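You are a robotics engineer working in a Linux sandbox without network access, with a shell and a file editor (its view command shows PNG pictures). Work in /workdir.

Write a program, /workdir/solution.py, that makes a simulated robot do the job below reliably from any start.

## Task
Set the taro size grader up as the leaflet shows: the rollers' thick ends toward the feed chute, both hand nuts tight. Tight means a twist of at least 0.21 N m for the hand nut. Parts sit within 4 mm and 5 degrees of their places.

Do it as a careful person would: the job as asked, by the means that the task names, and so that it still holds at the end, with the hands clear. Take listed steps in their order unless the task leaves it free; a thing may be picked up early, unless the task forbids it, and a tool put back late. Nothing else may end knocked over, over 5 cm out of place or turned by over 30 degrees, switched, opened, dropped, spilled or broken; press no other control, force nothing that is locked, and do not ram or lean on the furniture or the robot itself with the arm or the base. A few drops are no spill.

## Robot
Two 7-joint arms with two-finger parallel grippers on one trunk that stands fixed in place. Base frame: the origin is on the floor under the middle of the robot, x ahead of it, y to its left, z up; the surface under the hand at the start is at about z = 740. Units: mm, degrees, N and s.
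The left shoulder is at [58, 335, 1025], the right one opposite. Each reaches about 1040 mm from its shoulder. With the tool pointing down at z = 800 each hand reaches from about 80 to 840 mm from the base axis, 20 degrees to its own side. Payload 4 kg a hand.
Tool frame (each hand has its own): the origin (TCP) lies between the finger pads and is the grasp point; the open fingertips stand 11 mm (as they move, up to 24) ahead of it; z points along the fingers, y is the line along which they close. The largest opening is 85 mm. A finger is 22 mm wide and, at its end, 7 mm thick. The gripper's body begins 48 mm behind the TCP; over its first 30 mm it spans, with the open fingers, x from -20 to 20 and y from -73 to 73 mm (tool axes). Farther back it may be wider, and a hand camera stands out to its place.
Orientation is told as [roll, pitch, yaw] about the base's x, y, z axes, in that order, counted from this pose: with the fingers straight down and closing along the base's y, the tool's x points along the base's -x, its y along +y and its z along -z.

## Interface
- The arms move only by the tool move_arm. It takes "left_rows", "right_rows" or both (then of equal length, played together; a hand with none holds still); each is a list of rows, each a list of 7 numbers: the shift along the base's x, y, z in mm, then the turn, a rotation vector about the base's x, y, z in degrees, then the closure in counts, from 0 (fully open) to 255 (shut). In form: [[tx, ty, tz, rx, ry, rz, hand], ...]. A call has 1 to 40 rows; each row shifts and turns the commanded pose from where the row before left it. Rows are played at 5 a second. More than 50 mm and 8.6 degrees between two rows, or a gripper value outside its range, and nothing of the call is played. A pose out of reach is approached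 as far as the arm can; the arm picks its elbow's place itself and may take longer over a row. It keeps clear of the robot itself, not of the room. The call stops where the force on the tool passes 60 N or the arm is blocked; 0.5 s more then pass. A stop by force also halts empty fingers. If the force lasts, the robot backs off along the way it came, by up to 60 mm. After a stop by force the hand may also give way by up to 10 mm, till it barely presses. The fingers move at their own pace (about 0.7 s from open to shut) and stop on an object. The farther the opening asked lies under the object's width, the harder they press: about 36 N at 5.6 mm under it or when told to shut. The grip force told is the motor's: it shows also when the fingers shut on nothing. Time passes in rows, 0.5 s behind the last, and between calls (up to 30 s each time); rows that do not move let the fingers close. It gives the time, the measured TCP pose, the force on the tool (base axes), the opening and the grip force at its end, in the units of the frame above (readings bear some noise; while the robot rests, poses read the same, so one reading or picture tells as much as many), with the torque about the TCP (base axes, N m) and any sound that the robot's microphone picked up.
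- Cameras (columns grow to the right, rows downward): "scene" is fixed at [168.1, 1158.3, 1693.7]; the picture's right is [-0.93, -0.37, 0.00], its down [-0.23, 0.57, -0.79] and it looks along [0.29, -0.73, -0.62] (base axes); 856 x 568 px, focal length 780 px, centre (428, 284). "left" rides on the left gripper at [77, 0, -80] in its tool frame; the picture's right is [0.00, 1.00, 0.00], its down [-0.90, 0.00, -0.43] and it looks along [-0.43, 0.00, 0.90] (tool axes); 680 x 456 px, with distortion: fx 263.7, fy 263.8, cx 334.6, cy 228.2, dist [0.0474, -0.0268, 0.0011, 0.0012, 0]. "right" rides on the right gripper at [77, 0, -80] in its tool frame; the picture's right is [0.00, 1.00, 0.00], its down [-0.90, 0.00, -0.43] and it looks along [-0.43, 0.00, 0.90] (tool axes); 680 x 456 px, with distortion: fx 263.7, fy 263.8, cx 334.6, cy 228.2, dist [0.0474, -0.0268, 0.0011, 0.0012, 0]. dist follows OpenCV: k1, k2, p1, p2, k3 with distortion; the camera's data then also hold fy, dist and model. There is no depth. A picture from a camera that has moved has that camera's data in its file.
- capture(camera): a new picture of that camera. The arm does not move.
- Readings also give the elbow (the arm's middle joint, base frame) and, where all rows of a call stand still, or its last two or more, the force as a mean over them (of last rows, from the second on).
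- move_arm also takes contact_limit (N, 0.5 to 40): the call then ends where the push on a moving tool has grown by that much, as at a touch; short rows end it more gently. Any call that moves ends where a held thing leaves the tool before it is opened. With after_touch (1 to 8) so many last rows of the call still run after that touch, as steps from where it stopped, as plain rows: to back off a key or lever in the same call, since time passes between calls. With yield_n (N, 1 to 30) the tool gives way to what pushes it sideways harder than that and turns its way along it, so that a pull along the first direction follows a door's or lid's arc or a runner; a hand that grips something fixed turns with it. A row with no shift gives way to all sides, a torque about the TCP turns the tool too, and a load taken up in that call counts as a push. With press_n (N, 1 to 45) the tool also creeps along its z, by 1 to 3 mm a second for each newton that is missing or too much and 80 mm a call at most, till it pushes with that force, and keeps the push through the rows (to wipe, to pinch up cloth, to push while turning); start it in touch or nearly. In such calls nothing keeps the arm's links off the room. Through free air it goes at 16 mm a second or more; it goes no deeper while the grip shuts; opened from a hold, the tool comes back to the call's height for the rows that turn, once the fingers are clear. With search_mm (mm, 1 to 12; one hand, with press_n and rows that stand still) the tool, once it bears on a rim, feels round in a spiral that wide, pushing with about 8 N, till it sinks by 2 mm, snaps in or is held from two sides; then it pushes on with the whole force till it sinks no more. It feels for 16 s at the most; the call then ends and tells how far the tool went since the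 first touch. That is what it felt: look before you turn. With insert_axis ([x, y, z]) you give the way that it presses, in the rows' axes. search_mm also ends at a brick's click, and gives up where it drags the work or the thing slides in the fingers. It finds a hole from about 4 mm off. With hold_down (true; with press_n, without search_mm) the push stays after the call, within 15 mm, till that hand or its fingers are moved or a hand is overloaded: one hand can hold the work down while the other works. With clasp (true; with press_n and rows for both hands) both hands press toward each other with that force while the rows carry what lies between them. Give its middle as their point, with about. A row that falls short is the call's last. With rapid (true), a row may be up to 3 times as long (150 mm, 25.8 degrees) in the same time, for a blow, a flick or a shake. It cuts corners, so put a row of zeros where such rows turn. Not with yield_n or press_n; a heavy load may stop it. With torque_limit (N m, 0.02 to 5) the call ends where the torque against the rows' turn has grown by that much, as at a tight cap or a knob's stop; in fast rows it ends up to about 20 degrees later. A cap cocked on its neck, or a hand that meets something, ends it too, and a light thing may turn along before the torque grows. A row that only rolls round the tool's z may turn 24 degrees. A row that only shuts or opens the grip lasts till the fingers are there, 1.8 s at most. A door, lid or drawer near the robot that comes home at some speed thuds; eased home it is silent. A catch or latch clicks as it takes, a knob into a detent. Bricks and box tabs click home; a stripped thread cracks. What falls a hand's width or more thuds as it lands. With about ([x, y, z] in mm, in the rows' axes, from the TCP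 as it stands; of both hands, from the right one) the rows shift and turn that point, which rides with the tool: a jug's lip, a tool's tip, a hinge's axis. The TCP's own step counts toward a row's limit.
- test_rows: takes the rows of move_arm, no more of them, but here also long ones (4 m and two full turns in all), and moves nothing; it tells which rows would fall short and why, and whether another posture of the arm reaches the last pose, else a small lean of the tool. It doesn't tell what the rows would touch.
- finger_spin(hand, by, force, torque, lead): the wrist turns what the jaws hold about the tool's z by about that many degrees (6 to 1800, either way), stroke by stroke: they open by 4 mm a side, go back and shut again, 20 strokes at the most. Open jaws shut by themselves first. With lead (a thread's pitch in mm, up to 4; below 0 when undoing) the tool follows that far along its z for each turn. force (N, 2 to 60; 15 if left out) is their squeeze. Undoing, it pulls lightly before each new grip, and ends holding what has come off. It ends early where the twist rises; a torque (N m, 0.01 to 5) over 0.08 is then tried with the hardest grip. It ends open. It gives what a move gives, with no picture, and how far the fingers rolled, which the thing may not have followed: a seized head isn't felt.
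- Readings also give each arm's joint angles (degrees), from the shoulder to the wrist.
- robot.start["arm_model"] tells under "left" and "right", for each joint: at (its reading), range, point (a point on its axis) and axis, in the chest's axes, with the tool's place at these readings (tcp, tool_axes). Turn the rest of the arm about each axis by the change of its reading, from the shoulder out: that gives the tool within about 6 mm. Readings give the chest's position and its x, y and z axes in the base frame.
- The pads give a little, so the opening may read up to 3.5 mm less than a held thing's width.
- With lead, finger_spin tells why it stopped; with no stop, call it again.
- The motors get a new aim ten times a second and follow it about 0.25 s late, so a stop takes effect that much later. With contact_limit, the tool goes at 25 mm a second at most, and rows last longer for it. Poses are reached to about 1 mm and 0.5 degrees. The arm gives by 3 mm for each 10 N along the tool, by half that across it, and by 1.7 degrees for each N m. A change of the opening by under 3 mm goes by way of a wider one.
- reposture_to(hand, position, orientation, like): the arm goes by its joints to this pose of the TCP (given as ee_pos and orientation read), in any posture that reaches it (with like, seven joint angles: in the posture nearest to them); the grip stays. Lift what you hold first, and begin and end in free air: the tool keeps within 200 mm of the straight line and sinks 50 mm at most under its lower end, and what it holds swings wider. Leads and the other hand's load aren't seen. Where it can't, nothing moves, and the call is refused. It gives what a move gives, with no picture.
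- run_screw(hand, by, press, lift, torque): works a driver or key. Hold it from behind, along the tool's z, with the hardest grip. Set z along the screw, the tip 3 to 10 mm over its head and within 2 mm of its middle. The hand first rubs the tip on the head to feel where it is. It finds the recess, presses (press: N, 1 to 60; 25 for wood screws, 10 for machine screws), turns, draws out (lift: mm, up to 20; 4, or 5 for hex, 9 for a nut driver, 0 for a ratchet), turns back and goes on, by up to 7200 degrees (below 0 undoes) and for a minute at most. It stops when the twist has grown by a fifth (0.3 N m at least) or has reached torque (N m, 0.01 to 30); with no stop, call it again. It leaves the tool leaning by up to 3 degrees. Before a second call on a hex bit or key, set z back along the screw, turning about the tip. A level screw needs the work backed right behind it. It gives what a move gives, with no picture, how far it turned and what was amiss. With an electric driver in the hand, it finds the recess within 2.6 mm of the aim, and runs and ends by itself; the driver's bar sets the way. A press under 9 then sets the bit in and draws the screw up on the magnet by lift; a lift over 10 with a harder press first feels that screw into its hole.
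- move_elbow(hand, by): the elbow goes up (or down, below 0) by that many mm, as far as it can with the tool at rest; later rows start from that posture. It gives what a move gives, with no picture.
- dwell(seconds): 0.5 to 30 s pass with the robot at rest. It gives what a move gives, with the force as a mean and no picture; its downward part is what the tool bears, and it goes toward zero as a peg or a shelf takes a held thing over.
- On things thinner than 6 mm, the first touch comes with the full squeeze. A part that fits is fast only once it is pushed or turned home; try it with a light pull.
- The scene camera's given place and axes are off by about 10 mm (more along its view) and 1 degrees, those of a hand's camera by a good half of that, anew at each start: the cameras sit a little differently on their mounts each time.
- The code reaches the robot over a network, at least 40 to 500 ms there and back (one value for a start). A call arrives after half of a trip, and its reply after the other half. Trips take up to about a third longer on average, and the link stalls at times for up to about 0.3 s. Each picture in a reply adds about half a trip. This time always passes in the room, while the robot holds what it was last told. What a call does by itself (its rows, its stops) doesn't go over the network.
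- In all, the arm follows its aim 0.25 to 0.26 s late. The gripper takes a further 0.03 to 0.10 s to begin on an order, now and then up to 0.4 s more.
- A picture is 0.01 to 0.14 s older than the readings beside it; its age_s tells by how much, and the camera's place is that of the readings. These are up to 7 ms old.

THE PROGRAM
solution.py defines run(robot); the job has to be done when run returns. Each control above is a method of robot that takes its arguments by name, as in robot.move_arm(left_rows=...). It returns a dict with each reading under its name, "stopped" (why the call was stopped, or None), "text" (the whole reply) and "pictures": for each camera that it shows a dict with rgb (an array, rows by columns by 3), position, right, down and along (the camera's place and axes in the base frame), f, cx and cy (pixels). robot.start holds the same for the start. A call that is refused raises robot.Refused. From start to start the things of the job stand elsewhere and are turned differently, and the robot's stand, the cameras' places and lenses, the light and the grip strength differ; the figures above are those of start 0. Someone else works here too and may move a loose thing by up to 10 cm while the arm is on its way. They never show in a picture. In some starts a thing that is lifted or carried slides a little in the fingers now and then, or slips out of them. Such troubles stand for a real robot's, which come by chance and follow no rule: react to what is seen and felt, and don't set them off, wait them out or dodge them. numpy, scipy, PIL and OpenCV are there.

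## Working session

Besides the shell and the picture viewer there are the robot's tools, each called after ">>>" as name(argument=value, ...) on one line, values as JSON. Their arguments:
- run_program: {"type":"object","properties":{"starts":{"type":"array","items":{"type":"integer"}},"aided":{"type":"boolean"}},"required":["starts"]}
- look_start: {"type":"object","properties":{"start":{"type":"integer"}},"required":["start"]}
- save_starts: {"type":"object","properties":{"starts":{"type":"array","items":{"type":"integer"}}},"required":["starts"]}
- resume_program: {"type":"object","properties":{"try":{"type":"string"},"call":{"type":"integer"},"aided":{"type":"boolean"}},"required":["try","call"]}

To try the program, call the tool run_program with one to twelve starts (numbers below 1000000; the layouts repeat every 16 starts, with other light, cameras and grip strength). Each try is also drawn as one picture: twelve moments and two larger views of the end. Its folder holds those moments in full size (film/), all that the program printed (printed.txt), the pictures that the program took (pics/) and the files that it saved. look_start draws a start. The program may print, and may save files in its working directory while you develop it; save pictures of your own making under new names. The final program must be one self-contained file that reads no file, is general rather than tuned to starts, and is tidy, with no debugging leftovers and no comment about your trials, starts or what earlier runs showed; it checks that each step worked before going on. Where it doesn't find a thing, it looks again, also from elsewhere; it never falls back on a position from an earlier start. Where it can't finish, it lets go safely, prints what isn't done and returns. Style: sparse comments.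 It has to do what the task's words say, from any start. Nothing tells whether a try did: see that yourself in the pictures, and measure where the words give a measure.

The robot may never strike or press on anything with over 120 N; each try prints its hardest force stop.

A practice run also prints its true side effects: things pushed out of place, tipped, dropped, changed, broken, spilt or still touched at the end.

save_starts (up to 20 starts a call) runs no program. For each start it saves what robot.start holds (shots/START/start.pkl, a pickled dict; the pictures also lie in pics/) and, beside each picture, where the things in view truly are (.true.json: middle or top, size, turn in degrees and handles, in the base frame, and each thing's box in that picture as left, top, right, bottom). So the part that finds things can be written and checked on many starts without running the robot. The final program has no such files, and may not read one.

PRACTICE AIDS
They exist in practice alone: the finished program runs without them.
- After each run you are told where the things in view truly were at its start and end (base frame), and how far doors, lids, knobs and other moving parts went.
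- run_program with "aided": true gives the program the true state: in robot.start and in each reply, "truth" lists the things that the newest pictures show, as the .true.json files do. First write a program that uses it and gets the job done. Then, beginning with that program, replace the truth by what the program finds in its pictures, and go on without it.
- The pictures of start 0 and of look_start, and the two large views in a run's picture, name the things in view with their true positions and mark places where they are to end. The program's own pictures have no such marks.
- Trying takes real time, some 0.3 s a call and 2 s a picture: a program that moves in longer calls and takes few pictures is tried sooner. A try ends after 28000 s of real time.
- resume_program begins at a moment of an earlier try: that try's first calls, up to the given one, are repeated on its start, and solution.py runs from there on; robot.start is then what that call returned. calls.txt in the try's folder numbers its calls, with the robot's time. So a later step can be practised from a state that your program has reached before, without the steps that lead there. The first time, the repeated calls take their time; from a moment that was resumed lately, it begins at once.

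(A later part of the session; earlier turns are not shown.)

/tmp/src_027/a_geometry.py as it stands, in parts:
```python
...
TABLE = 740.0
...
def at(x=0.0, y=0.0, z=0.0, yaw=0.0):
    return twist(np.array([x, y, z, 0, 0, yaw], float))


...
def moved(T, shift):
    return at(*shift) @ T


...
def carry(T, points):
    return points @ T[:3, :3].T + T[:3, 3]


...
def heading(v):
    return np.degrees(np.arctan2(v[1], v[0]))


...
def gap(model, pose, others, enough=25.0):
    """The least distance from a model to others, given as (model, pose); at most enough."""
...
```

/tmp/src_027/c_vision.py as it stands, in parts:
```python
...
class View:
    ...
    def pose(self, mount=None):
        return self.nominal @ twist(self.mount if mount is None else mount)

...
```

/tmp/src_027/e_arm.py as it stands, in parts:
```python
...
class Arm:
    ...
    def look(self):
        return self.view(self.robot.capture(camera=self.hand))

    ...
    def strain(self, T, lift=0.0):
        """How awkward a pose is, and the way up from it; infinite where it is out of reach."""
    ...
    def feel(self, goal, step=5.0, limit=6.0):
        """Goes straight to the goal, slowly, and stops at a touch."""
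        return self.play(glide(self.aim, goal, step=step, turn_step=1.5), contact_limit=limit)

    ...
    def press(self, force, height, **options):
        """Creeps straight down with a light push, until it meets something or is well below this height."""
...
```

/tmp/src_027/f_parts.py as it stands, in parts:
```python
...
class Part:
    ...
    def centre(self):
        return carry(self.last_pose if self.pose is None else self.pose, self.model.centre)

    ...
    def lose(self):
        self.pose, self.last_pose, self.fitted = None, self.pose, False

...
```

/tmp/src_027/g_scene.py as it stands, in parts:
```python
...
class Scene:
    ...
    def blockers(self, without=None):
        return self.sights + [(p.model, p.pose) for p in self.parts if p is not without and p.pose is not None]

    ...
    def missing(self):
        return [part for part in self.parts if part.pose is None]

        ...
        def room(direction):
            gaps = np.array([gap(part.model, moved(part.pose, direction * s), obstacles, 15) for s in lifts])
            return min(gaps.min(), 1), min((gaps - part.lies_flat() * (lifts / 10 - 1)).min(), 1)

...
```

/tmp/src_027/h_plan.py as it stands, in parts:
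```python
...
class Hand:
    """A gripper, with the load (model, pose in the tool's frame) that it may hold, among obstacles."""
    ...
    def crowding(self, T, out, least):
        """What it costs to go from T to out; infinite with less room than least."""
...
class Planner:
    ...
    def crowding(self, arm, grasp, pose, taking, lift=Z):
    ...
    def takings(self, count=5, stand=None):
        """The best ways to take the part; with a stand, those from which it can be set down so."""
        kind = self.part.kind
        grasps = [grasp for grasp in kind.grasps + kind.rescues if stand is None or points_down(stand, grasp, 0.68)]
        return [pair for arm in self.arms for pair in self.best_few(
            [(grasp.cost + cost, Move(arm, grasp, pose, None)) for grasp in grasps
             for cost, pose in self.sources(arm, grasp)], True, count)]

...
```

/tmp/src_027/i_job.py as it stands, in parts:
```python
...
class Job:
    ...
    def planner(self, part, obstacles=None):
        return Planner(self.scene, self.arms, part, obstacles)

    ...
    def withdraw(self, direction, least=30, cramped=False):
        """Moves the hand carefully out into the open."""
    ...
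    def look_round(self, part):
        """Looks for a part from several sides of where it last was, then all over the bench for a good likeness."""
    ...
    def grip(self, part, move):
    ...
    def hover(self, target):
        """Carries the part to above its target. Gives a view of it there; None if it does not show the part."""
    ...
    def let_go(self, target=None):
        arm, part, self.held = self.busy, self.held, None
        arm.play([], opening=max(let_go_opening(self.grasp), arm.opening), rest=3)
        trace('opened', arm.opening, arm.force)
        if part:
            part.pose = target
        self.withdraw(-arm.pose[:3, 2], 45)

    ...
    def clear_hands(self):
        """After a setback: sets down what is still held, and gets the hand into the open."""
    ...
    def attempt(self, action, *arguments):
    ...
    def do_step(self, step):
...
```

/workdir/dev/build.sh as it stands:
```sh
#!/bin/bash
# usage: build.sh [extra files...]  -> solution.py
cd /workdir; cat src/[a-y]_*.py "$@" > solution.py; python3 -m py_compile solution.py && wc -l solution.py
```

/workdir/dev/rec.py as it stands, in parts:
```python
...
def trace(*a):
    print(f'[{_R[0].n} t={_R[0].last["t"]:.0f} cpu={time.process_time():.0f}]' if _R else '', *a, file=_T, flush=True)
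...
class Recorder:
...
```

```bash
cd /workdir; cat src/h_plan.py; cat dev/rec.py; cat dev/twall.py
```

```text
# ---------------------------------------------------------------- planning

Move = namedtuple("Move", "arm grasp source target")
ABOVE_LOOSE_THINGS = TABLE + 64
OPEN_AIR, WIDE_BERTH = 12.0, 18.0


def cheapest(options, extra):
    """The option with the least cost, of (cost, option) pairs whose extra cost is dear to work out."""
    best = (np.inf, None)
    for cost, option in sorted(options, key=lambda pair: pair[0]):
        if cost >= best[0]:
            break
        best = min(best, (cost + extra(option), option), key=lambda pair: pair[0])
    return best


def points_down(pose, grasp, least=0.55):
    return pose[2, :3] @ grasp.tool[:3, 2] < -least


def onward_grasps(kind, k):
    """Grasps, one for each direction, that take a part from its k-th stand to a better one."""
    found, stand = {}, kind.stands[k]
    for grasp in sorted(kind.grasps + kind.rescues, key=lambda g: g.cost):
        direction, hand = tuple(grasp.tool[:3, :3].round(2).flat), hand_model(grasp.opening)
        if (direction not in found and points_down(stand, grasp, 0.68)
                and any(points_down(other, grasp, 0.68) for other in kind.stands[:k])
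                and carry(stand @ grasp.taking, hand.corners)[:, 2].min() > 1
                and gap(hand, grasp.taking, [(kind.model, SAME)], 2) >= 2):
            found[direction] = grasp
    return found.values()


def let_go_opening(grasp):
    return round(grasp.width + 7)


class Hand:
    """A gripper, with the load (model, pose in the tool's frame) that it may hold, among obstacles."""

    def __init__(self, arm, obstacles, *openings, load=None):
        self.arm, self.obstacles, self.load = arm, obstacles + arm.neighbour, load
        self.bodies = [(hand_model(width), SAME) for width in set(map(round, openings))] + ([load] if load else [])

    def bottom(self, T):
        return min(carry(T @ grip, model.corners)[:, 2].min() for model, grip in self.bodies)

    def room(self, T, enough=OPEN_AIR):
        posture = self.arm.posture(T)
        links = np.vstack([along_line(posture.elbow, posture.wrist, 30), along_line(posture.wrist, T[:3, 3], 30)[:3]])
        for model, pose in self.obstacles:
            enough = min(enough, model.clearance(carry(inv(pose), links), 120) - 55)
        for model, grip in self.bodies:
            enough = gap(model, T @ grip, self.obstacles, enough)
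        return enough

    def in_the_open(self, T):
        return self.bottom(T) > ABOVE_LOOSE_THINGS and self.room(T) >= OPEN_AIR

    def way_out(self, T, direction, least=30):
        """The first pose on a straight line from T that is in the open.

        If there is no other, it may be nearer than least, or a little toward the robot.
        """
        distances = dict.fromkeys([*range(least, 240, 10), *range(30, 240, 10)])
        for drift, distance in itertools.product((0, 0.15), distances):
            out = self.arm.within_reach(moved(T, (direction - drift * unit(T[:3, 3] * (1, 1, 0))) * distance))
            if self.in_the_open(out):
                return out
        return None

    def crowding(self, T, out, least):
        """What it costs to go from T to out; infinite with less room than least."""
        room = OPEN_AIR
        for pose in [T] + glide(T, out, step=16)[:-1]:
            room = self.room(pose, room)
            if room < least:
                return np.inf
        return ((OPEN_AIR - room) / 6) ** 2

    def route(self, goal):
        """A path that clears everything, and carries a load no higher than it must."""
        usual = [(0, 100, 200)] if self.load else [(0,), (100,), (200,)]
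        for berth, bows in itertools.product((WIDE_BERTH, OPEN_AIR), usual + [(300, -80)]):
            options = list(filter(None, (self.path(goal, bow, berth) for bow in bows)))
            if options:
                return min(options, key=lambda path: sum(self.bottom(T) - TABLE - 30 for T in path))
        self.arm.unreached.append(goal)
        raise Setback("no clear way for the hand")

    def path(self, goal, bow, berth):
        """A glide that swings toward the robot by bow and rises over what is in the way."""
        arm, start = self.arm, self.arm.aim
        ends = [(self.room(T, berth), T[:3, 3]) for T in (start, goal)]
        line = [start] + arm.sweep(start, goal)
        share = np.linspace(0, 1, len(line))
        line = [moved(T, -X * bow * np.sin(np.pi * s)) for T, s in zip(line, share)]
        line = [start] + [T for a, b in zip(line, line[1:]) for T in glide(a, b, step=30)]

        def raised(T, z):
            return arm.within_reach(moved(T, (0, 0, z - T[2, 3])))

        def clear(T, spare=1):
            margin = min(berth, *(room + norm(T[:3, 3] - end) / 6 for room, end in ends)) - spare
            return arm.posture(T).span > SHORTEST_SPAN - 10 and self.room(T, berth) >= margin

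        heights = []
        for k, T in enumerate(line):
            z = T[2, 3] + ABOVE_LOOSE_THINGS - self.bottom(T)
            heights.append(z if self.load and 0 < k < len(line) - 1 else max(z, T[2, 3]))
        heights = np.array(heights)
        while heights.max() < TABLE + 460:
            profile = np.minimum(np.maximum.accumulate(heights), np.maximum.accumulate(heights[::-1])[::-1])
            steps = np.cumsum([0] + [norm((a - b)[:2, 3]) + 4 for a, b in zip(line, line[1:])])
            profile = (profile - 1.5 * abs(steps[:, None] - steps)).max(1)
            poses = [raised(T, z) for T, z in zip(line, profile)]
            blocked = [k for k, T in enumerate(poses)
                       if not clear(T) or not clear(glide(poses[max(k - 1, 0)], T, step=16)[0])]
            if not blocked:
                path = [T for a, b in zip([start] + poses, poses + [goal]) for T in glide(a, b, step=36)]
                return path if all(clear(T, 4) for T in path) else None
            for k in blocked:
                heights[k] = profile[k] + 15
                while heights[k] < TABLE + 460 and not clear(raised(line[k], heights[k])):
                    heights[k] += 15
                heights[max(k - 1, 0)] = max(heights[max(k - 1, 0)], heights[k] - 20)
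        return None


def viewpoint(arm, scene, centre, distance, earlier):
    """A pose from which the hand's camera sees a point, and from another side than in the earlier views."""
    hand, options = Hand(arm, scene.obstacles(), 85), []
    sides = [unit(view.pose()[:3, 3] - centre) for view in earlier]
    for yaw, tilt, extra in itertools.product(range(0, 360, 30), (25, 10, -10), (0, 50)):
        T = arm.within_reach(pointing(centre, yaw) @ turn(Y, -tilt) @ at(-25, 0, -distance - extra))
        eye = (T @ CAMERA_MOUNT)[:3, 3]
        apart = min((angle_between(eye - centre, side) for side in sides), default=45)
        cost = arm.strain(T) / 2 + abs(arm.posture(T).roll - arm.roll) / 120 + extra / 60 + max(45 - apart, 0) / 8
        options.append((cost, (T, eye)))

    def hindrance(option):
        T, eye = option
        if not hand.in_the_open(T):
            return np.inf
        return 5 * hidden(scene.sights, centre[None] + 8 * Z, eye)[0] + arm.misgivings(T)

    best = cheapest(options, hindrance)[1]
    return best and best[0]


class Planner:
    """Chooses arm and grasp for one part, and a place to change them if no single one will do."""

    def __init__(self, scene, arms, part, obstacles=None):
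        self.scene, self.arms, self.part = scene, arms, part
        self.obstacles = scene.obstacles(part) if obstacles is None else obstacles
        self.known = {}

    @cached_property
    def up(self):
        return self.scene.way_up(self.part)

    def crowding(self, arm, grasp, pose, taking, lift=Z):
        opening, tool = (grasp.opening, pose @ grasp.taking) if taking else (let_go_opening(grasp), pose @ grasp.tool)
        key = (arm.hand, opening, taking, (tool.round(1) + 0.0).tobytes())
            self.known[key] = np.inf
            empty = Hand(arm, self.obstacles + [(self.part.model, pose)] * taking, opening)
            shut = Hand(arm, self.obstacles, grasp.width)
            loaded = Hand(arm, self.obstacles, grasp.width, load=(self.part.model, inv(grasp.tool)))
            least = self.part.finger_room - 0.5 * (not taking)
            if min(empty.bottom(tool), shut.bottom(tool)) > TABLE + 0.8 and empty.room(tool) >= least:
                back, up = empty.way_out(tool, -tool[:3, 2]), loaded.way_out(tool, lift)
                if back is not None and up is not None and arm.strain(up) < np.inf:
                    self.known[key] = (empty.crowding(tool, back, least)
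                                       + shut.crowding(moved(tool, 4 * lift), up, 1) / 4
                                       + (angle_between(up[:3, 2], tool[:3, 2]) / 2) ** 2
                                       + arm.misgivings(back if taking else up))

    def can_put(self, arm, grasp, target):
        tool = target @ grasp.tool
        hand = Hand(arm, self.obstacles, grasp.width)
        return (hand.room(tool) > -2 and hand.bottom(tool) > TABLE - 2
                and angle_between(arm.within_reach(tool)[:3, 2], tool[:3, 2]) < 2.5)

    def sources(self, arm, grasp):
        """The ways in which the arm can reach the part with this grasp."""
        poses = [self.part.pose @ alike for alike in self.part.kind.alike]
        options = [(arm.strain(pose @ grasp.taking, 50), pose) for pose in poses if points_down(pose, grasp)]
        return [(cost + self.part.reluctance(arm, grasp), pose) for cost, pose in options if cost < np.inf]

    def seatings(self):
        upright = [g for g in self.part.kind.grasps if self.part.kind is not NUT or g.tool[2, 2] < -0.999]
        options = [(grasp.cost + arm.strain(self.part.goal @ grasp.tool, 30), Move(arm, grasp, None, self.part.goal))
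                   for arm in self.arms for grasp in upright]
        return [option for option in options if option[0] < np.inf]

    def direct(self):
        options = [(cost + more, move._replace(source=pose)) for cost, move in self.seatings()
                   for more, pose in self.sources(move.arm, move.grasp)]

        def extra(move):
            cost = self.crowding(move.arm, move.grasp, move.target, False)
            return cost if cost == np.inf else cost + self.crowding(move.arm, move.grasp, move.source, True, self.up)

        return cheapest(options, extra)

    def best_few(self, options, taking, count):
        found = []
        for cost, move in sorted(options, key=lambda pair: pair[0]):
            if len(found) >= count and cost > found[count - 1][0]:
                break
            pose = move.source if taking else move.target
            tool = pose @ move.grasp.taking
            if not any(move.arm is other.arm and norm(tool - same) < 0.01 for _, other, same in found):
                cost += self.crowding(move.arm, move.grasp, pose, taking, self.up if taking else Z)
                if cost < np.inf:
                    found = sorted(found + [(cost, move, tool)], key=lambda entry: entry[0])
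        return [entry[:2] for entry in found[:count]]

    def takings(self, count=5, stand=None):
        """The best ways to take the part; with a stand, those from which it can be set down so."""
        kind = self.part.kind
        grasps = [grasp for grasp in kind.grasps + kind.rescues if stand is None or points_down(stand, grasp, 0.68)]
        return [pair for arm in self.arms for pair in self.best_few(
            [(grasp.cost + cost, Move(arm, grasp, pose, None)) for grasp in grasps
             for cost, pose in self.sources(arm, grasp)], True, count)]

    def puttings(self, count=5):
        """The best ways to hold the part in its seat."""
        return self.best_few(self.seatings(), False, count)

    def hindrances(self, movable):
        """The fewest of the movable parts that have to go before this one can be taken and seated."""
        def among(obstacles):
            return Planner(self.scene, self.arms, self.part, obstacles)

        alone = {other: among([(other.model, other.pose)]) for other in movable if other is not self.part}
        bare = among([o for o in self.obstacles if not any(o[1] is other.pose for other in alone)])
        found = []
        for taking, moves in ((True, bare.takings()), (False, bare.puttings())):
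            found += min(([other for other, planner in alone.items() if np.inf == planner.crowding(
                m.arm, m.grasp, m.source if taking else m.target, taking, self.up if taking else Z)] for _, m in moves),
                key=len, default=[])
        return found + self.scene.in_seat_of(self.part)

    def free_places(self):
        """Bare spots on the bench in front of the robot, the handiest first."""
        scene, model = self.scene, self.part.model
        spots = level(np.mgrid[280:640:35, -420:460:35].reshape(2, -1).T, TABLE)
        local = carry(inv(scene.grader), spots)[:, :2]
        border = model.radius + 30
        spots = spots[((local > scene.limits[0] + border) & (local < scene.limits[1] - border)).all(1)]
        detour = norm(spots - self.part.pose[:3, 3], axis=1) + 1.5 * norm(spots - self.part.goal[:3, 3], axis=1)
        room = min(model.high[:2] - model.low[:2]) / 2 + 30
        return [(cost / 400, spot) for cost, spot in sorted(zip(detour, spots.tolist()))
                if min(m.clearance(carry(inv(T), np.array([spot]) + 8 * Z), room) for m, T in self.obstacles) >= room]

    def place_between(self, firsts, lasts, rest):
        """The best of the first moves to a bare spot from which one of the last grasps can take the part."""
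        def strained(moves, pose):
            options = [(cost + m.arm.strain(pose @ m.grasp.tool, 50), m._replace(target=pose))
                       for cost, m in moves if points_down(pose, m.grasp)]
            return min(options, key=lambda pair: pair[0], default=(np.inf if moves else 0.0, None))

        def extra(moves):
            first, last = moves
            if gap(self.part.model, first.target, self.obstacles, 30) < 30:
                return np.inf
            return (self.crowding(first.arm, first.grasp, first.target, False)
                    + (self.crowding(last.arm, last.grasp, last.target, True) if last else 0))

        best, tried = (np.inf, None), 0
        spins = self.part.kind.alike[::1 + len(self.part.kind.alike) // 9]
        for cost, spot in self.free_places():
            options = []
            for pose in (at(*spot, yaw) @ rest for yaw in range(0, 360, 30)):
                first = strained(firsts, pose)
                last = min((strained(lasts, pose @ alike) for alike in spins), key=lambda pair: pair[0])
                options.append((cost + first[0] + last[0], (first[1], last[1])))
            found = cheapest([option for option in options if option[0] < best[0]], extra)
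            if found[0] < best[0]:
                best = (found[0], found[1][0])
            tried += 1 if best[1] else 0.1
            if tried > 12:
                break
        return best

    def staged(self):
        """A move to a bare spot, upright if it can be, and else part of the way there."""
        kind = self.part.kind
        upright = max((self.part.pose @ alike)[2, 2] for alike in kind.alike) > 0.8
        for k, stand in enumerate(kind.stands[:1 if upright else None]):
            firsts = self.takings(stand=stand)
            if firsts:
                lasts = [(g.cost, Move(arm, g, None, None)) for g in onward_grasps(kind, k) for arm in self.arms]
                move = self.place_between(firsts, lasts if k else self.puttings(8), stand)[1]
                if move:
                    return move
        return None

    def put_aside(self, arm, grasp):
        """A bare spot for a part that is held."""
        for stand in self.part.kind.stands:
            move = self.place_between([(0, Move(arm, grasp, None, None))], [], stand)[1]
            if move:
                return move.target
        raise Setback("there is nowhere to put it")


# ---- development only
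import pickle, time, traceback
np.set_printoptions(precision=2, suppress=True, linewidth=250)
_T = open('trace.txt', 'w'); _R = []
def trace(*a):
    print(f'[{_R[0].n} t={_R[0].last["t"]:.0f} cpu={time.process_time():.0f}]' if _R else '', *a, file=_T, flush=True)
def fmt(T):
    y, l = yaw_and_lean(T); return '(%d,%d,%d y%d l%d,%d)' % (*T[:3, 3], y, *l)
FIRST_STEP = 0
class Recorder:
    def __init__(s, robot):
        s._r = robot; s.start = robot.start; s.Refused = robot.Refused; s.log = []; s.last = robot.start
        s._f = open('log.pkl', 'wb'); s._put('start', {}, robot.start); s.n = 0; _R.append(s)
    def _put(s, name, kw, reply):
        r = dict(reply)
        r['pictures'] = {c: {k: v for k, v in p.items() if k != 'rgb'} for c, p in reply.get('pictures', {}).items()}
        pickle.dump((name, kw, r), s._f); s._f.flush()
    def __getattr__(s, name):
        def call(**kw):
            reply = getattr(s._r, name)(**kw); s.n += 1
            s._put(name, kw, reply)
            if name != 'capture': s.last = reply
            extra = [l for l in reply.get('text', '').split('\n') if l and not l.startswith(('left_', 'right_', 't:', 'chest', 'left joints allow', 'right joints allow', 'truth', 'hardest press', 'stops so far'))]
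            if name == 'move_elbow': extra = [l for l in extra if 'out of reach' not in l]
            if name != 'capture' and (extra or reply.get('stopped')):
                trace('   *', name, {k: v for k, v in kw.items() if not k.endswith('rows')}, ' | '.join(extra).replace('; the commanded pose now lies on the row\'s line, as far along as the tool got', '').replace('the force on the tool changed by as much as was asked', 'touch'))
            return reply
        return call
# offline: parts against the side wall
import time,sys
exec(open('dev/tfall.py').read().split("if __name__=='__main__':\n  dice")[0])
seed=int(sys.argv[1]); dice=np.random.default_rng(seed)
for run in list(S)[seed%4::4]:
    for case in range(6):
        sc,arms=make(run); r=[p.pose for p in sc.parts if p.kind is ROLLER]; sc.rest=[(ROLLER_REST, at(*sum(r)[:2, 3] / 2, TABLE, heading(r[0][:, 0])))]
        step=sc.steps[0]; part=min(step,key=lambda p:p.pose[1,3]+dice.normal()*40)
        for p in step:
            if p is not part and dice.random()<.6: p.pose=p.goal; p.fitted=True
        want=[-4,0,3,8,15,30][case]
        for _ in range(200):
            T=at(part.pose[0,3]+dice.normal()*70,0,TABLE,dice.uniform(0,360))
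            T=moved(T,Y*(sc.walls[1][1][1,3]+want-carry(T,part.model.corners)[:,1].min()))
            if gap(part.model,T,sc.blockers(part),5)>2: part.pose=T; break
        t=time.time(); c=part.centre().round(); out=drive(sc,arms,step)
        print(run.split('start')[1],want,part.kind.name,c,' '.join(out),'cpu %.0f'%(time.time()-t),flush=True)
```

```bash
cd /workdir; cat src/f_parts.py src/g_scene.py
```

```text
# ---------------------------------------------------------------- how the parts are held and where they belong

# tool: the tool's pose in the part's frame while it holds it; taking: the same before the fingers shut.
Grasp = namedtuple("Grasp", "tool taking width opening cost")
# rescues: grasps that only serve to move it out of an awkward place; alike: turns that leave it looking the same;
# rests: the ways it usually lies; stands: the ways it may be put on the bench, the upright one first;
# mistaken: poses easily taken for the right one; marks: points that tell where it is;
# entry: its height over its seat when it could first touch; play: how exactly it has to be aimed.
Kind = namedtuple("Kind", "name model grasps rescues alike rests stands mistaken marks entry play")
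TILTS, FEW_TILTS = np.arange(-45, 46, 7.5), np.arange(-30, 31, 15)
SAME = np.eye(4)
QUARTERS = [turn(Z, a) for a in (0, 90, 180, 270)]


def grasps_at(point, closing, width, inset, cost=0.0, tilts=TILTS, gaps=(10, 5), lowest=-np.inf):
    """Grasps with the point this far behind the fingertips, which close along the given heading."""
    found = []
    for flip, tilt, spare in itertools.product((0, 180), tilts, gaps):
        tool = pointing(point, closing - 90 + flip) @ turn(Y, tilt) @ at(z=inset - fingertip(width))
        tips = carry(tool, np.array([(x, 0, fingertip(width)) for x in (-10, 10)]))
        tool = moved(tool, (0, 0, max(lowest - tips[:, 2].min(), 0)))
        found.append(Grasp(tool, tool, width, round(width + 2 * spare), cost + (tilt / 60) ** 2))
    return found


def transformed(T, grasps):
    return [grasp._replace(tool=T @ grasp.tool, taking=T @ grasp.taking) for grasp in grasps]


def skewed(grasp, angle):
    """The grasp with the hand leant sideways; a light part turns to the pads as they shut."""
    tool = moved(grasp.tool, Z * (np.sin(np.radians(abs(angle))) * (grasp.opening / 2 + 7) - 1))
    tips = at(z=fingertip(grasp.width))
    return grasp._replace(tool=tool, taking=tool @ tips @ turn(X, angle) @ inv(tips), cost=grasp.cost + abs(angle))


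def grounded(model, T):
    return moved(T, -Z * carry(T, model.corners)[:, 2].min())


def on_sides(model, sides):
    """The ways in which a box lies with one of these sides up; each is given as a turn from +y."""
    return [grounded(model, turn(X, 90) @ inv(side)) for side in sides]


def depth_grasps(model, sides):
    """Grasps from the bottom to the rim of an open box that lies with one of these sides up."""
    found = []
    for lying, x in itertools.product(on_sides(model, sides), (0, -25, 25)):
        corners = carry(lying, model.corners)
        point = (x, -model.centre[2], corners[:, 2].max() - 8)
        found += transformed(inv(lying), grasps_at(point, 90, model.high[2], 8, 2 + abs(x) / 50, TILTS[::3], (7,)))
    return found


def cup_kind(colour):
    grasps = [g for along in (0, -14, 14)
              for g in grasps_at((-57.3, along, 44), 0, 2.5, 12, abs(along) / 30)
              + grasps_at((57.3, along, 44), 0, 2.5, 12, 0.5 + abs(along) / 30)
              + grasps_at((2 * along, -37.3, 44), 90, 2.5, 12, abs(along) / 30)
              + grasps_at((2 * along, 37.3, 44), 90, 2.5, 12, abs(along) / 30)]
    model, around = cup_model(colour), np.arange(-157.5, 181, 22.5)
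    rescues = [g for x in (-35, 0, 35) for g in grasps_at((x, 0, 28), 90, 77, 3, 3, around, (4,))]
    rescues = [g._replace(cost=3 + abs(g.tool[0, 3]) / 50) for g in rescues if g.tool[0, 2] * g.tool[0, 3] < 1]
    rescues += depth_grasps(model, QUARTERS[:2])
    stands = [SAME, *on_sides(model, QUARTERS[:2]), grounded(model, turn(X, 180))]
    return Kind(f"{colour} cup", model, grasps, rescues, QUARTERS[::2], [SAME], stands, QUARTERS[:2],
                level(rectangle(-58, 58, -38, 38), 56), 7, 0.9)


def roller_kind():
    upright, lying = grasps_at((0, 48, 0), 0, 32, 12, tilts=(0,)), at(z=16) @ turn(X, 2.74)
    grasps = [g for angle in TILTS for g in transformed(turn(Y, angle), upright)]
    rescues = [g for y in (48, 28, 66) for g in grasps_at((0, y, 0), 0, 32, 12, 3 + abs(y - 48) / 4, FEW_TILTS, (5,))]
    return Kind("roller", roller_model(), grasps, rescues, [turn(Y, a) for a in np.arange(0, 360, 7.5)],
                [at(z=30.5), lying], [lying], [SAME, at(y=-20), at(y=20)], np.outer((-180, 180), Y), 12, 0.6)


def bar_kind():
    model, places = bar_model(), ((-STUD, 0), (0, 1), (STUD, 3))
    grasps = [g for x, cost in places for g in grasps_at((x, 0, 0), 90, 18, 0, cost, TILTS[2:-2], (8, 5), 2)]
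    edgeways = at(0, 9, 5) @ turn(X, 90)
    rescues = [rescue for x in (0, -35, -STUD) for rescue in
               [skewed(g, a) for g in grasps_at((x, 0, 0), 90, 18, 0, 0, FEW_TILTS, (5,), 2) for a in (-14, -7, 7, 14)]
               + grasps_at((x, 0, 0), 90, 18, 0, 3, (-60, -45, -20, 0, 20, 45, 60), (5,), 2)
               + transformed(edgeways, grasps_at((x, 0, 10), 90, 10, 0, 3, FEW_TILTS, (6,), 10.5))]
    alike = [spin @ flip for spin in QUARTERS[::2] for flip in (SAME, at(z=10) @ turn(X, 180))]
    return Kind("keeper bar", model, grasps, rescues, alike, [SAME], [SAME, grounded(model, turn(X, -50))],
                [SAME, at(x=-18), at(x=18)], np.outer((-STUD, STUD), X) + 5 * Z, STUD_LENGTH, 0.5)


def nut_kind():
    model = nut_model()
    grasps = [g for a in range(0, 180, 30) for g in grasps_at((0, 0, 13), a, 31, 8, 0, TILTS[::2], (8, 5), 5)
              + grasps_at((0, 0, 13), a, 31, 4, 2, TILTS[::2], (6,), 9)]
    on_side, inverted = grounded(model, turn(Y, 90)), grounded(model, END_FOR_END)
    rescues = (grasps_at((0, 0, 12), 90, 31, 5, 3, (-90, 90), (5,))
               + grasps_at((0, 0, 7), 90, 31, 3.5, 0, (-135, 135), (5,))
               + transformed(inv(inverted), grasps_at((0, 0, 8), 90, 31, 4, 3, FEW_TILTS, (5,), 3))
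               + transformed(inv(on_side), grasps_at((9.5, 0, 15), 0, 19, 4, 6, FEW_TILTS, (5,))))
    return Kind("hand nut", model, grasps, rescues, [turn(Z, a) for a in range(0, 360, 15)], [SAME, inverted],
                [SAME, on_side, inverted], [SAME], np.outer((5, 19), Z), STUD_LENGTH - 10, 0.4)


def chute_kind():
    grasps = grasps_at((0, 41.7, 42), 90, 3, 10, 0.3, lowest=28)
    grasps += [g for side in (-1, 1) for y in (5, -15) for g in grasps_at((side * 40.8, y, 41), 0, 3, 11, lowest=24)]
    model = chute_model()
    rescues = [g for side in (-1, 1) for g in grasps_at((side * 40.8, -36, 36), 0, 3, 8, 3, (-90, 90))]
    rescues = [g for g in rescues if g.tool[1, 2] > 0] + depth_grasps(model, [QUARTERS[k] for k in (0, 1, 3)])
    for side in (-1, 1):
        rescues += grasps_at((side * 25, 41.7, 42), 90, 3, 10, 3, gaps=(5,), lowest=28)
        rescues += grasps_at((side * 40.8, -32, 41), 0, 3, 11, 3, gaps=(5,), lowest=24)
    return Kind("feed chute", model, grasps, rescues, [SAME], [SAME], [SAME, *on_sides(model, QUARTERS)], QUARTERS,
                level(rectangle(-42, 42, -43, 43), 52), 7, 0.8)


CUPS, ROLLER, BAR, NUT, CHUTE = [cup_kind(g) for g in GRADES], roller_kind(), bar_kind(), nut_kind(), chute_kind()

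# The leaflet's steps: the kind of part, and its place in the grader's frame.
STEPS = [
    [(kind, at(0, bay(grade), BAY_FLOOR + 1)) for kind, grade in zip(CUPS, GRADES)],
    [(ROLLER, at(x, 0, PLATE_TOP - SLOT_DEPTH + 5)) for x in (SLOT, -SLOT)],
    [(BAR, at(0, y, PLATE_TOP)) for y in (PLATE_MIDDLE, -PLATE_MIDDLE)],
    [(NUT, at(-STUD, y, PLATE_TOP + 10)) for y in (PLATE_MIDDLE, -PLATE_MIDDLE)],
    [(CHUTE, at(0, TRAY_MIDDLE, TRAY_FLOOR))],
]


class Part:
    def __init__(self, kind, goal):
        self.kind, self.model, self.goal = kind, kind.model, goal
        self.pose, self.last_pose, self.score = None, goal, 0
        self.fitted, self.sought, self.failed = False, False, []
        self.finger_room = 2.0

    def centre(self):
        return carry(self.last_pose if self.pose is None else self.pose, self.model.centre)

    def shift_to(self, pose):
        return norm(carry(self.pose, self.kind.marks) - carry(pose, self.kind.marks), axis=1).max()

    def lose(self):
        self.pose, self.last_pose, self.fitted = None, self.pose, False

    def lies_flat(self):
        """Whether it is known to rest level, at a known height."""
        return any(abs((self.pose @ alike)[2] - rest[2] - (0, 0, 0, TABLE)).max() < 1e-3
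                   for rest in self.kind.rests for alike in self.kind.alike)

    def reluctance(self, arm, grasp):
        """An extra cost for grasps like those that have failed; infinite after two failures at this very place."""
        places = [place for hand, tool, place in self.failed
                  if hand == arm.hand and norm(untwist(inv(tool) @ grasp.tool)) < 25]
        return 4 * len(places) if sum(norm(place - self.centre()) < 8 for place in places) < 2 else np.inf


# ---------------------------------------------------------------- what stands where

SURE, GOOD, FAIR = 0.8, 0.7, 0.52
COARSE, FINE = (16, 10, 6, 4, 2.5, 2), (4, 2.5, 2, 2)
AS_BOLTED = np.array([0.5, 0.5, 0.3, 0.01, 0.01, 0.08])
HELD_FAST = np.array([0.25, 0.3, 0.25, 0.3, 0.3, 0.3])
SLID = np.array([6, 0.4, 6, 0.8, 8, 0.8])
SLIDES = ([(x, z, 0) for z in (0, 5, 10, 15) for x in (0, 6, -6)]
          + [(0, z, angle) for angle in (7, -7, 15, -15, 28, -28) for z in (0, 8)])
SET_DOWN = np.array([5, 5, 3, 3, 3, 5.0])
SEATED = np.array([1.5, 1.5, 1, 1, 1, 1.0])
Rating = namedtuple("Rating", "score pose")


def better(first, second):
    return second if second.score > first.score else first


class Setback(Exception):
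    """A step did not work out and has to be planned anew."""


class Surprise(Setback):
    """Things have been moved."""


class DeadEnd(Setback):
    """There is nothing to try, unless a new look shows more."""


class Scene:
    def __init__(self, graders):
        """Each arm sees the grader at a slightly different place."""
        grader = graders["left"] @ twist(untwist(inv(graders["left"]) @ graders["right"]) / 2)
        self.graders, self.grader, self.limits = graders, grader, None
        self.sights, self.walls, self.rest, self.doubted = [(GRADER, grader)], [], [], []
        self.steps = [[Part(kind, grader @ goal) for kind, goal in step] for step in STEPS]
        self.parts = [part for step in self.steps for part in step]

    def blockers(self, without=None):
        return self.sights + [(p.model, p.pose) for p in self.parts if p is not without and p.pose is not None]

    def obstacles(self, without=None):
        return self.blockers(without) + self.rest + self.walls

    def fixtures(self):
        return self.sights + self.rest + self.walls

    def goal_for(self, part, hand):
        return self.graders[hand] @ inv(self.grader) @ part.goal

    def missing(self):
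        return [part for part in self.parts if part.pose is None]

    def in_seat_of(self, part):
        """The loose parts that lie where this one belongs."""
        loose = [other for other in self.parts if other is not part and other.pose is not None and not other.fitted]
        way_in = [(part.model, moved(part.goal, z * Z)) for z in (0, 15, 30)]
        return [other for other in loose if gap(other.model, other.pose, way_in, 2) < 1]

    def find_surroundings(self, views):
        leaflet = find_leaflet(best_views(LEAFLET, self.grader @ at(x=130), views, [], 6), self.grader)
        if leaflet is not None:
            self.sights = [(GRADER, self.grader), (LEAFLET, leaflet)]
        self.limits = find_bench(views, self.grader, self.sights)
        self.walls = [(WALL, self.grader @ at(x=self.limits[1, 0])),
                      (WALL, self.grader @ at(y=self.limits[0, 1], yaw=-90))]
        return leaflet is not None

    def rate(self, part, pose, views, spread, reaches, most_views=3, fewest_edges=15):
        """Fits the part near this pose; gives how well it agrees with the pictures, and the pose."""
        blockers = self.blockers(part)
        views = best_views(part.model, pose, views, blockers, most_views)
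        found = fit(part.model, pose, views, spread, reaches, blockers)
        contrast = colour_contrast(part.model, found.pose, views, blockers)
        if part.kind is NUT:
            found = found._replace(pose=found.pose @ at(yaw=untwist(inv(found.pose) @ pose)[5]))
            contrast -= 0 if collar_fits(part.model, found.pose, views, blockers) else 1.5
        trace('  rate', part.kind.name, len(reaches), untwist(found.pose), 'm %.2f w %.2f c %.2f n %d' % (found.match, found.weakest, contrast, found.count), 'delta', untwist(inv(pose) @ found.pose))
        return Rating((found.match + found.weakest + contrast) / 3 * (found.count > fewest_edges), found.pose)

    def measure(self, part, guesses, views, spread=ON_TABLE):
        """The best fit of the part from these guesses."""
        best, views = Rating(0, guesses[0]), best_views(part.model, guesses[0], views, self.blockers(part))
        for guess in guesses:
            if best.score < SURE:
                best = better(best, self.rate(part, guess, views, spread, COARSE))
        for guess in [guesses[0]] + [moved(best.pose, 3 * side) for side in (X, -X, Y, -Y)]:
            if 0.3 < best.score < SURE:
                best = better(best, self.rate(part, guess, views, spread, FINE))
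        return best

    def confirm(self, part, view):
        """Measures a part anew, and loses track of loose ones that are gone. Tells whether all is as it was."""
        guesses = [part.pose @ slip for slip in part.kind.mistaken] if part.lies_flat() else [part.pose]
        found = self.measure(part, guesses, [view], ON_TABLE if part.lies_flat() else SEATED)
        gone = [other for other in self.parts if other is not part and self.has_gone(other, view)]
        shift = part.shift_to(found.pose)
        if found.score > FAIR:
            part.pose = found.pose
        elif self.found_there_again(part):
            shift = 0
        else:
            gone.append(part)
        for other in gone:
            other.lose()
        return shift < 6 and not gone

    def found_there_again(self, part):
        """Whether the part was missed at this very place before, and yet was then seen there from other sides."""
        others = [place for place in self.doubted if norm(place - part.centre()) > 4]
        again = len(others) < len(self.doubted)
        self.doubted = others if again else others + [part.centre()]
        return again

    def has_gone(self, part, view):
        if part.fitted or part.pose is None:
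            return False
        outline = view.silhouette(part.model.solids, part.pose)
        shown = outline * view.unhidden(self.blockers(part))
        if shown.sum() < max(300, 0.6 * outline.sum()):
            return False
        share = view.likeness(part.model.colour_name)[shown > 0].mean()
        trace('  there', part.kind.name, '%.2f' % share, shown.sum())
        return share < 0.2 and not self.found_there_again(part)

    def verify(self, part, views):
        """Tells whether a part sits in its place; else notes where it is, if it is near."""
        close = self.rate(part, part.pose, views, SEATED, FINE)
        if close.score < SURE:
            loose = self.rate(part, part.pose, views, SET_DOWN, COARSE)
            close = loose if loose.score > close.score + 0.05 else close
        if close.score < 0.45:
            part.lose()
            return False
        shift, part.pose = part.shift_to(close.pose), part.pose if part.shift_to(close.pose) < 3.5 else close.pose
        trace('VERIFY', part.kind.name, '%.2f %.1f' % (close.score, shift))
        return shift < 3.5

    def seat(self, part, hand, view):
        """The part's place as this hand sees it from close by."""
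        axes = at(*part.goal[:3, 3])
        found = fit(GRADER, self.graders[hand], [view], AS_BOLTED, (3, 2, 2), self.blockers()[1:], axes)
        trace('   local grader', (found.pose @ inv(self.grader) @ part.goal - part.goal)[:3, 3], 'prior', (self.graders[hand] @ inv(self.grader) @ part.goal - part.goal)[:3, 3], found.match, found.count)
        return (found.pose if found.match > 0.5 else self.graders[hand]) @ inv(self.grader) @ part.goal

    def in_hand(self, part, view, pads):
        """Where a held part is: it can slide between the pads and turn about the line between them."""
        blockers = self.blockers(part)
        fast = fit(part.model, part.pose, [view], HELD_FAST, (3, 2, 2), blockers, pads, judged=SLID)
        trace('  fast', part.kind.name, untwist(inv(part.pose) @ fast.pose), 'm %.2f w %.2f n %d c %.2f' % fast[1:])

        def merit(found):
            shown = min(1, (found.count + 1) / (0.75 * fast.count + 1))
            return (found.closeness + found.weakest / 2) * shown - part.shift_to(found.pose) / 250

        best, to_beat = fast, merit(fast) + 0.05
        for x, z, angle in SLIDES:
            if to_beat < 1.3:
                guess = pads @ twist(np.array([x, 0, z, 0, angle, 0])) @ inv(pads) @ part.pose
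                slid = fit(part.model, guess, [view], SLID, (6, 4, 3, 2, 2), blockers, pads)
                if merit(slid) > to_beat:
                    best, to_beat = slid, merit(slid)
        if best is not fast: trace('  slid', part.kind.name, untwist(inv(part.pose) @ best.pose), 'm %.2f w %.2f n %d c %.2f' % best[1:])
        return best.pose if best.match > 0.5 else None

    def find_lying(self, part, rest, views):
        model, blockers = part.model, self.blockers()
        masks = [view.unhidden(blockers) for view in views]
        for guess in footprints(model, rest, views, masks, self.grader, self.limits):
            if gap(model, guess, blockers, 0) > -6:
                found = self.measure(part, [guess @ slip for slip in part.kind.mistaken], views)
                if found.score > FAIR and gap(model, found.pose, blockers, 0) > -4:
                    return found
        return Rating(0, None)

    def find_tumbled(self, part, views, around):
        """Looks for a part that has fallen over or lies on other things."""
        def tried_before(pose):
            marks = [carry(pose @ alike, part.kind.marks) for alike in part.kind.alike]
            return any(norm(marks - carry(other, part.kind.marks), axis=2).max(1).min() < 6
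                       and max((inv(other) @ pose @ alike)[2, 2] for alike in part.kind.alike) > 0.9 for other in tried)

        best, tried, model, blockers = Rating(0, None), [], part.model, self.blockers()
        spread = np.r_[FREE[:3], np.sqrt((model.high - model.low) ** 2 @ (1 - np.eye(3))) / 20]
        for guess in tumbled_poses(model, views, blockers + [(label, self.grader) for label in LABELS], around):
            if len(tried) < 14 and best.score < SURE and not tried_before(guess):
                tried.append(guess)
                rough = fit(model, guess, best_views(model, guess, views, blockers, 4), spread, COARSE[:4], blockers,
                            guess @ at(*model.centre)).pose
                if part.kind is NUT and not collar_fits(model, rough, views, blockers):
                    rough = rough @ END_FOR_END
                found = self.rate(part, rough, views, FREE, FINE, 4, 70)
                room = min(gap(model, found.pose, blockers), carry(found.pose, model.corners)[:, 2].min() - TABLE)
                if room > -4 and min(gap(model, found.pose, self.rest), room) < 5:
                    best = better(best, found)
        return best

    def search(self, views, around=None):
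        """Looks for the parts whose place is not known; round the given point, however they lie."""
        for part in sorted(self.missing(), key=lambda p: (p.kind is BAR) + 2 * (p.kind is NUT)):
            best, enough = Rating(0, None), FAIR if around is None else SURE
            for rest in part.kind.rests:
                best = best if best.score > enough else better(best, self.find_lying(part, rest, views))
            if around is not None and best.score < SURE:
                near = part.last_pose[2, 3] > TABLE + 3 and part.last_pose is not part.goal
                tumbled = self.measure(part, [part.last_pose, part.goal], views, SET_DOWN) if near else best
                tumbled = tumbled if tumbled.score > SURE else better(tumbled, self.find_tumbled(part, views, around))
                best = tumbled if tumbled.score > best.score + 0.06 else best
            part.score, part.pose = best if best.score > FAIR else (0, None)
        rollers = [part.pose for part in self.parts if part.kind is ROLLER and part.pose is not None]
        if len(rollers) == 2 and all(abs(T[2] - ROLLER.rests[0][2] - (0, 0, 0, TABLE)).max() < 0.01 for T in rollers):
            self.rest = [(ROLLER_REST, at(*sum(rollers)[:2, 3] / 2, TABLE, heading(rollers[0][:, 0])))]

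    def way_up(self, part):
        """The direction in which a part comes free of what is round it; from the bench, with room to spare."""
        if any(norm(carry(p.goal, p.model.centre) - part.centre()) < 30 for p in self.parts if p.kind is part.kind):
            return Z
        obstacles = self.blockers(part) + self.rest * (part.kind is not ROLLER)
        lifts = np.array([8, 16, 30, 50, 80, 110, 135])

        def room(direction):
            gaps = np.array([gap(part.model, moved(part.pose, direction * s), obstacles, 15) for s in lifts])
            return min(gaps.min(), 1), min((gaps - part.lies_flat() * (lifts / 10 - 1)).min(), 1)

        from_walls = sum(-T[:3, 0] for wall, T in self.walls if gap(part.model, part.pose, [(wall, T)], 50) < 50)
        usual = unit(Z + 0.4 * from_walls)
        slanting = [unit(carry(at(yaw=yaw), X * slope) + Z) for slope in (0.3, 0.6, 2) for yaw in range(0, 360, 45)]
        slanting = [direction for direction in slanting if np.sum(direction * from_walls) >= 0]
        return usual if min(room(usual)) > 0 else max([usual] + slanting, key=room)
```

```bash
cd /workdir; cat src/e_arm.py; ls runs | tail -15; ls runs/027_start83; cat runs/027_start95/printed.txt
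```

```text
# ---------------------------------------------------------------- the arms

DOWN = turn(Y, 180)
UPPER_ARM, FOREARM, WRIST = 421.0, 314.5, 309.5
LONGEST_SPAN, SHORTEST_SPAN = 718.0, 265.0
HAND_SPACE = Model([box(-80, 120, -100, 100, -WRIST - 70, 35, drawn=False)])
FOREARM_SPACE = Model([box(-80, 80, -80, 80, -70, FOREARM + 70, drawn=False)])
SHOULDER_SPACE = Model([Prism(circle(120, sides=12), -290, UPPER_ARM + 70, drawn=False)])
FELL_SHORT = "the arm fell short"


def pointing(position, yaw, lean=(0.0, 0.0)):
    """A tool pose: fingers down, turned by yaw, then leant by a level rotation vector."""
    return twist(np.r_[position, lean, 0]) @ at(yaw=yaw) @ DOWN


def yaw_and_lean(T):
    lean = unit(np.cross(-Z, T[:3, 2])) * angle_between(-Z, T[:3, 2])
    return heading((turn(lean, -1) @ T @ DOWN)[:3, 0]), lean[:2]


def glide(start, end, extra_yaw=0.0, step=45.0, turn_step=7.5):
    """Poses from after start up to end, along a straight line."""
    (yaw0, lean0), (yaw1, lean1) = yaw_and_lean(start), yaw_and_lean(end)
    shift, swing = end[:3, 3] - start[:3, 3], wrap(yaw1 - yaw0) + extra_yaw
    count = int(max(norm(shift) / step, np.hypot(swing, norm(lean1 - lean0)) / turn_step)) + 1
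    return [pointing(start[:3, 3] + s * shift, yaw0 + s * swing, lean0 + s * (lean1 - lean0))
            for s in np.arange(1, count + 1) / count]


def closure_for(opening):
    return float(np.interp(opening, [0, 7.8, 18.5, 35.2, 52.4, 68.4, 85.3], [255, 230, 200, 150, 100, 50, 0]))


Posture = namedtuple("Posture", "elbow wrist span bend slack roll")


class Arm:
    def __init__(self, robot, hand):
        self.robot, self.hand, self.neighbour, self.unreached = robot, hand, [], []
        self.side = 1 if hand == "left" else -1
        start = robot.start
        self.shoulder = np.add(start["chest position"], start["arm_model"][hand]["point"][1])
        self.parking = pointing((350, self.side * 400, 1000), 180)
        self.mount, self.bias, self.closure, self.doubt = np.zeros(7), np.zeros(3), 0.0, 0.0
        self.read(start)
        self.view(start)

    def read(self, reply, aim=None, length=0.0):
        """Takes in the readings, and weighs them against the aim: a long move lands less exactly than a short one."""
        value = lambda name: np.array(reply[f"{self.hand}_{name}"], float)
        self.pose = at(*value("ee_pos") + self.bias)
        self.pose[:3, :3] = Rotation.from_euler("xyz", value("orientation"), degrees=True).as_matrix() @ DOWN[:3, :3]
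        self.opening, self.force, self.elbow = float(value("grip_width")), value("ft_force"), value("elbow")
        joints = value("joint angles")
        self.roll = 180 - self.side * joints[6]
        self.flipped = joints[5] < 0 or joints[1] < 8 and abs(joints[0]) > 70
        miss = None if aim is None else untwist(inv(self.pose) @ aim)
        if miss is None or norm(miss) > 4 + 0.03 * length:
            self.aim, self.doubt = self.pose, 0.6
        elif length > 0:
            scatter, self.doubt = (0.35 + 0.012 * length) ** 2, self.doubt + 0.03 + (0.001 * length) ** 2
            kept = scatter / (scatter + self.doubt)
            self.aim, self.doubt = self.pose @ twist(miss * kept), self.doubt * kept
        return reply

    def view(self, reply):
        view = View(reply["pictures"][self.hand], self.mount, self.opening)
        correction = view.tool[:3, 3] - self.pose[:3, 3]
        self.bias, self.pose, self.aim = self.bias + correction, view.tool, moved(self.aim, correction)
        return view

    def look(self):
        return self.view(self.robot.capture(camera=self.hand))

    def posture(self, T):
        """The arm with its elbow up.

        Slack is how much farther out the tool can lean before the wrist flips; roll is 0 in the last joint's gap.
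        """
        wrist = T[:3, 3] - WRIST * T[:3, 2]
        span, line = norm(wrist - self.shoulder), unit(wrist - self.shoulder)
        along = (UPPER_ARM ** 2 - FOREARM ** 2 + span ** 2) / (2 * span)
        elbow = self.shoulder + along * line + unit(Z - line * line[2]) * np.sqrt(max(UPPER_ARM ** 2 - along ** 2, 0))
        back = unit(elbow - wrist) @ T[:3, :3]
        upright = np.array([-Z, unit(line * (1, 1, 0))])
        slack = heading(upright @ (wrist - elbow)) - heading(upright @ T[:3, 2])
        return Posture(elbow, wrist, span, np.degrees(np.arccos(-back[2])), slack, heading(back) % 360)

    def strain(self, T, lift=0.0):
        """How awkward a pose is, and the way up from it; infinite where it is out of reach."""
        low, high, lean = self.posture(T), self.posture(moved(T, (0, 0, lift))), angle_between(T[:3, 2], -Z)
        span, roll = max(low.span, high.span), max(abs(low.roll - 180), abs(high.roll - 180))
        across = -self.side * T[1, 3]
        if (span > LONGEST_SPAN or low.span < SHORTEST_SPAN or high.bend > 108 or low.slack < 10
                or roll > 152 or lean > 55 or across > 280):
            return np.inf
        excesses = lean / 25, (span - 680) / 25, (roll - 110) / 30, (across - 120) / 100, (22 - low.slack) / 10
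        return sum(max(excess, 0) ** 2 for excess in excesses)

    def misgivings(self, T):
        """An extra cost for poses like those that the arm has failed to get to."""
        wrist = carry(T, -WRIST * Z)
        failures = sum(norm(wrist - carry(other, -WRIST * Z)) < 70 for other in self.unreached)
        return 10 * failures if failures < 2 else np.inf

    def within_reach(self, T):
        """The pose, leant out or in as far as it takes to reach it."""
        for _ in range(50):
            posture = self.posture(T)
            lean = int(posture.span > LONGEST_SPAN + 2) - int(posture.slack < 8)
            if not lean:
                break
            T = spun(T, unit(np.cross(T[:3, 3] - self.shoulder, Z)), lean)
        return T

    def rolls(self, poses):
        return np.unwrap([self.roll] + [self.posture(T).roll for T in poses], period=360)[1:]

    def sweep(self, start, end):
        """A glide that turns the way the last joint allows."""
        return glide(start, end, -360 * (self.rolls(glide(start, end))[-1] // 360))

    def play(self, poses, opening=None, rest=2, **options):
        """Moves through the poses. Returns why it was stopped, or None."""
        if opening is not None:
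            self.closure = closure_for(opening)
        poses = [self.aim] + [T for a, b in zip([self.aim, *poses], poses) for T in glide(a, b, 0, 49, 8.4)]
        poses += poses[-1:] * rest
        for k in range(0, len(poses) - 1, 40):
            stretch, rows = poses[k:k + 41], []
            for a, b in zip(stretch, stretch[1:]):
                swing = Rotation.from_matrix(b[:3, :3] @ a[:3, :3].T).as_rotvec(degrees=True)
                rows.append(np.r_[b[:3, 3] - a[:3, 3], swing, self.closure].round(3).tolist())
            reply = self.robot.move_arm(**{f"{self.hand}_rows": rows}, **options)
            length = norm(np.array(rows)[:, :6], axis=1).sum()
            self.read(reply, None if reply["stopped"] or "press_n" in options else stretch[-1], length)
            if reply["stopped"]:
                return reply["stopped"]
            if "out of reach" in reply["text"] and norm(untwist(inv(self.pose) @ stretch[-1])) > 6 + 0.02 * length:
                return FELL_SHORT
        return None

    def feel(self, goal, step=5.0, limit=6.0):
        """Goes straight to the goal, slowly, and stops at a touch."""
        return self.play(glide(self.aim, goal, step=step, turn_step=1.5), contact_limit=limit)

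    def settle(self, goal, tolerance, reach=30.0):
        """Nudges the hand until all within this reach of it is over its place."""
        for _ in range(8):
            miss = untwist(self.pose @ inv(goal) @ at(*goal[:3, 3])) - np.r_[goal[:3, 3], 0, 0, 0]
            if norm(miss[:2]) + reach * np.radians(abs(miss[5])) < tolerance and norm(miss[2:5]) < 1.5:
                break
            stopped = self.play([moved(goal, (0, 0, 0.2 * (norm(self.aim - goal) < 0.15)))], contact_limit=6)
            if stopped:
                return stopped
        return None

    def press(self, force, height, **options):
        """Creeps straight down with a light push, until it meets something or is well below this height."""
        while self.pose[2, 3] > height - 2.5:
            before = self.pose[2, 3]
            rows = int(np.clip(4 + 3.6 * (before - height + 1) / force, 6, 40))
            stopped = self.play([], rest=rows, press_n=force, insert_axis=[0, 0, -1], **options)
            if stopped or before - self.pose[2, 3] < 0.17 * force * (rows - 3):
                return stopped
        return None

    def holds(self, width):
        return abs(self.opening - width) < min(4, 0.6 * width)

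    def unwind(self):
        """Goes to the parking place by its joints, into the usual posture."""
        for position in ([500, self.side * 350, 1060], self.parking[:3, 3].tolist()):
            self.read(self.robot.reposture_to(hand=self.hand, position=position, orientation=[0, 0, 180],
                                              like=[0, 10, 0, 100, 0, 70, 0]))

    def body(self):
        """The arm at its parking place, as obstacles for the other one."""
        elbow, wrist, *_ = self.posture(self.parking)
        swing = Rotation.align_vectors([elbow - wrist], [Z])[0].as_rotvec(degrees=True)
        return [(HAND_SPACE, self.parking), (FOREARM_SPACE, twist(np.r_[wrist, swing])),
                (SHOULDER_SPACE, at(*self.shoulder))]

    def raise_elbow(self):
        for _ in range(3):
            before, top = self.elbow, self.posture(self.pose).elbow
            if norm(before - top) < 55:
                return
            self.read(self.robot.move_elbow(hand=self.hand, by=200), self.aim, 400)
            if norm(self.elbow - before) < 10:
                return

    def travel(self, poses, opening=None, most_turn=90):
        """Plays a long path in stretches, since the elbow swings aside as the hand turns."""
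        while poses:
            rolls = self.rolls(poses)
            count = max(2, (np.cumsum(abs(np.diff(rolls, prepend=rolls[0]))) <= most_turn).sum())
            count = len(poses) if len(poses) - count < 2 else count
            stretch, poses = poses[:count], poses[count:]
            stopped = self.play(stretch, opening, rest=0 if poses else 2)
            if stopped:
                return stopped
            self.raise_elbow()
        return None
025_start91
025_start92
025_start93
026_start89
027_start100
027_start101
027_start102
027_start103
027_start105
027_start108
027_start83
027_start95
027_start96
027_start97
027_start99
calls.txt
film
film.png
pics
printed.txt
solution.py
setback: it does not go in
The grader is set up.
```

```bash
cd /workdir; cat > dev/wall.py <<'EOF'
class TestJob(Job):
    """Practice only: the robot first sets a cup against the side wall, then does the cup step."""
    def stage(s):
        sc = s.scene; dice = np.random.default_rng(int(abs(s.robot.start['left_ee_pos'][0]) * 10))
        W = sc.walls[1][1]; inward = -W[:3, 0]
        for part in sorted([p for p in sc.steps[0] if p.pose is not None], key=lambda p: p.pose[1, 3]):
            pl = s.planner(part); firsts = pl.takings(count=14)
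            for _ in range(150):
                yaw = heading(sc.grader[:, 0]) + dice.choice([0, 90, 180, 270]) + dice.choice([0, 0, 1]) * dice.uniform(-45, 45)
                T = at(dice.uniform(300, 760), 0, TABLE, yaw)
                T = moved(T, inward * (10 - ((carry(T, part.model.corners) - W[:3, 3]) @ inward).min()))
                if gap(part.model, T, sc.blockers(part) + sc.rest, 10) < 8: continue
                for c, m in firsts:
                    if m.arm.strain(T @ m.grasp.tool, 50) < np.inf and pl.crowding(m.arm, m.grasp, T, False) < np.inf:
                        tool = moved(T, -inward * 14) @ m.grasp.tool
                        if Hand(m.arm, sc.walls, m.grasp.opening).room(tool, 30) < 10: continue
                        arm = m.arm
                        s.grip(part, m); s.withdraw(Z); s.hover(T)
                        tool = T @ s.grasp.tool
                        arm.feel(moved(tool, 5 * Z), limit=4)
                        print('to the wall:', arm.feel(moved(arm.aim, -inward * 16), step=1.5, limit=1.5))
                        arm.press(2.5, tool[2, 3])
                        T = arm.pose @ inv(s.grasp.tool); T = at(*T[:2, 3], TABLE, heading(T[:, 0]))
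                        s.let_go(T)
                        print('staged', part.kind.name, part.centre(), 'gap', ((carry(T, part.model.corners) - W[:3, 3]) @ inward).min(), 'call', s.robot.n)
                        arm.look(); s.robot.capture(camera='scene')
                        part.lose()
                        return True
    def work(s):
        for shift in (0, 50, -40):
            if s.scene is None: s.attempt(s.survey, shift)
        if not any(s.attempt(lambda: s.clear_hands() or [s.look_round(p) for p in s.scene.missing()] and 0 or s.stage()) for _ in range(3)): print('not staged')
        ok = s.do_step(s.scene.steps[0])
        any(s.attempt(s.park) for _ in range(4))
        return ok
def run(robot):
    try:
        print(TestJob(Recorder(robot)).work())
    except Exception:
        trace(traceback.format_exc()); print(traceback.format_exc()[-600:])
EOF
dev/build.sh dev/rec.py dev/wall.py
```

```text
2161 solution.py
```

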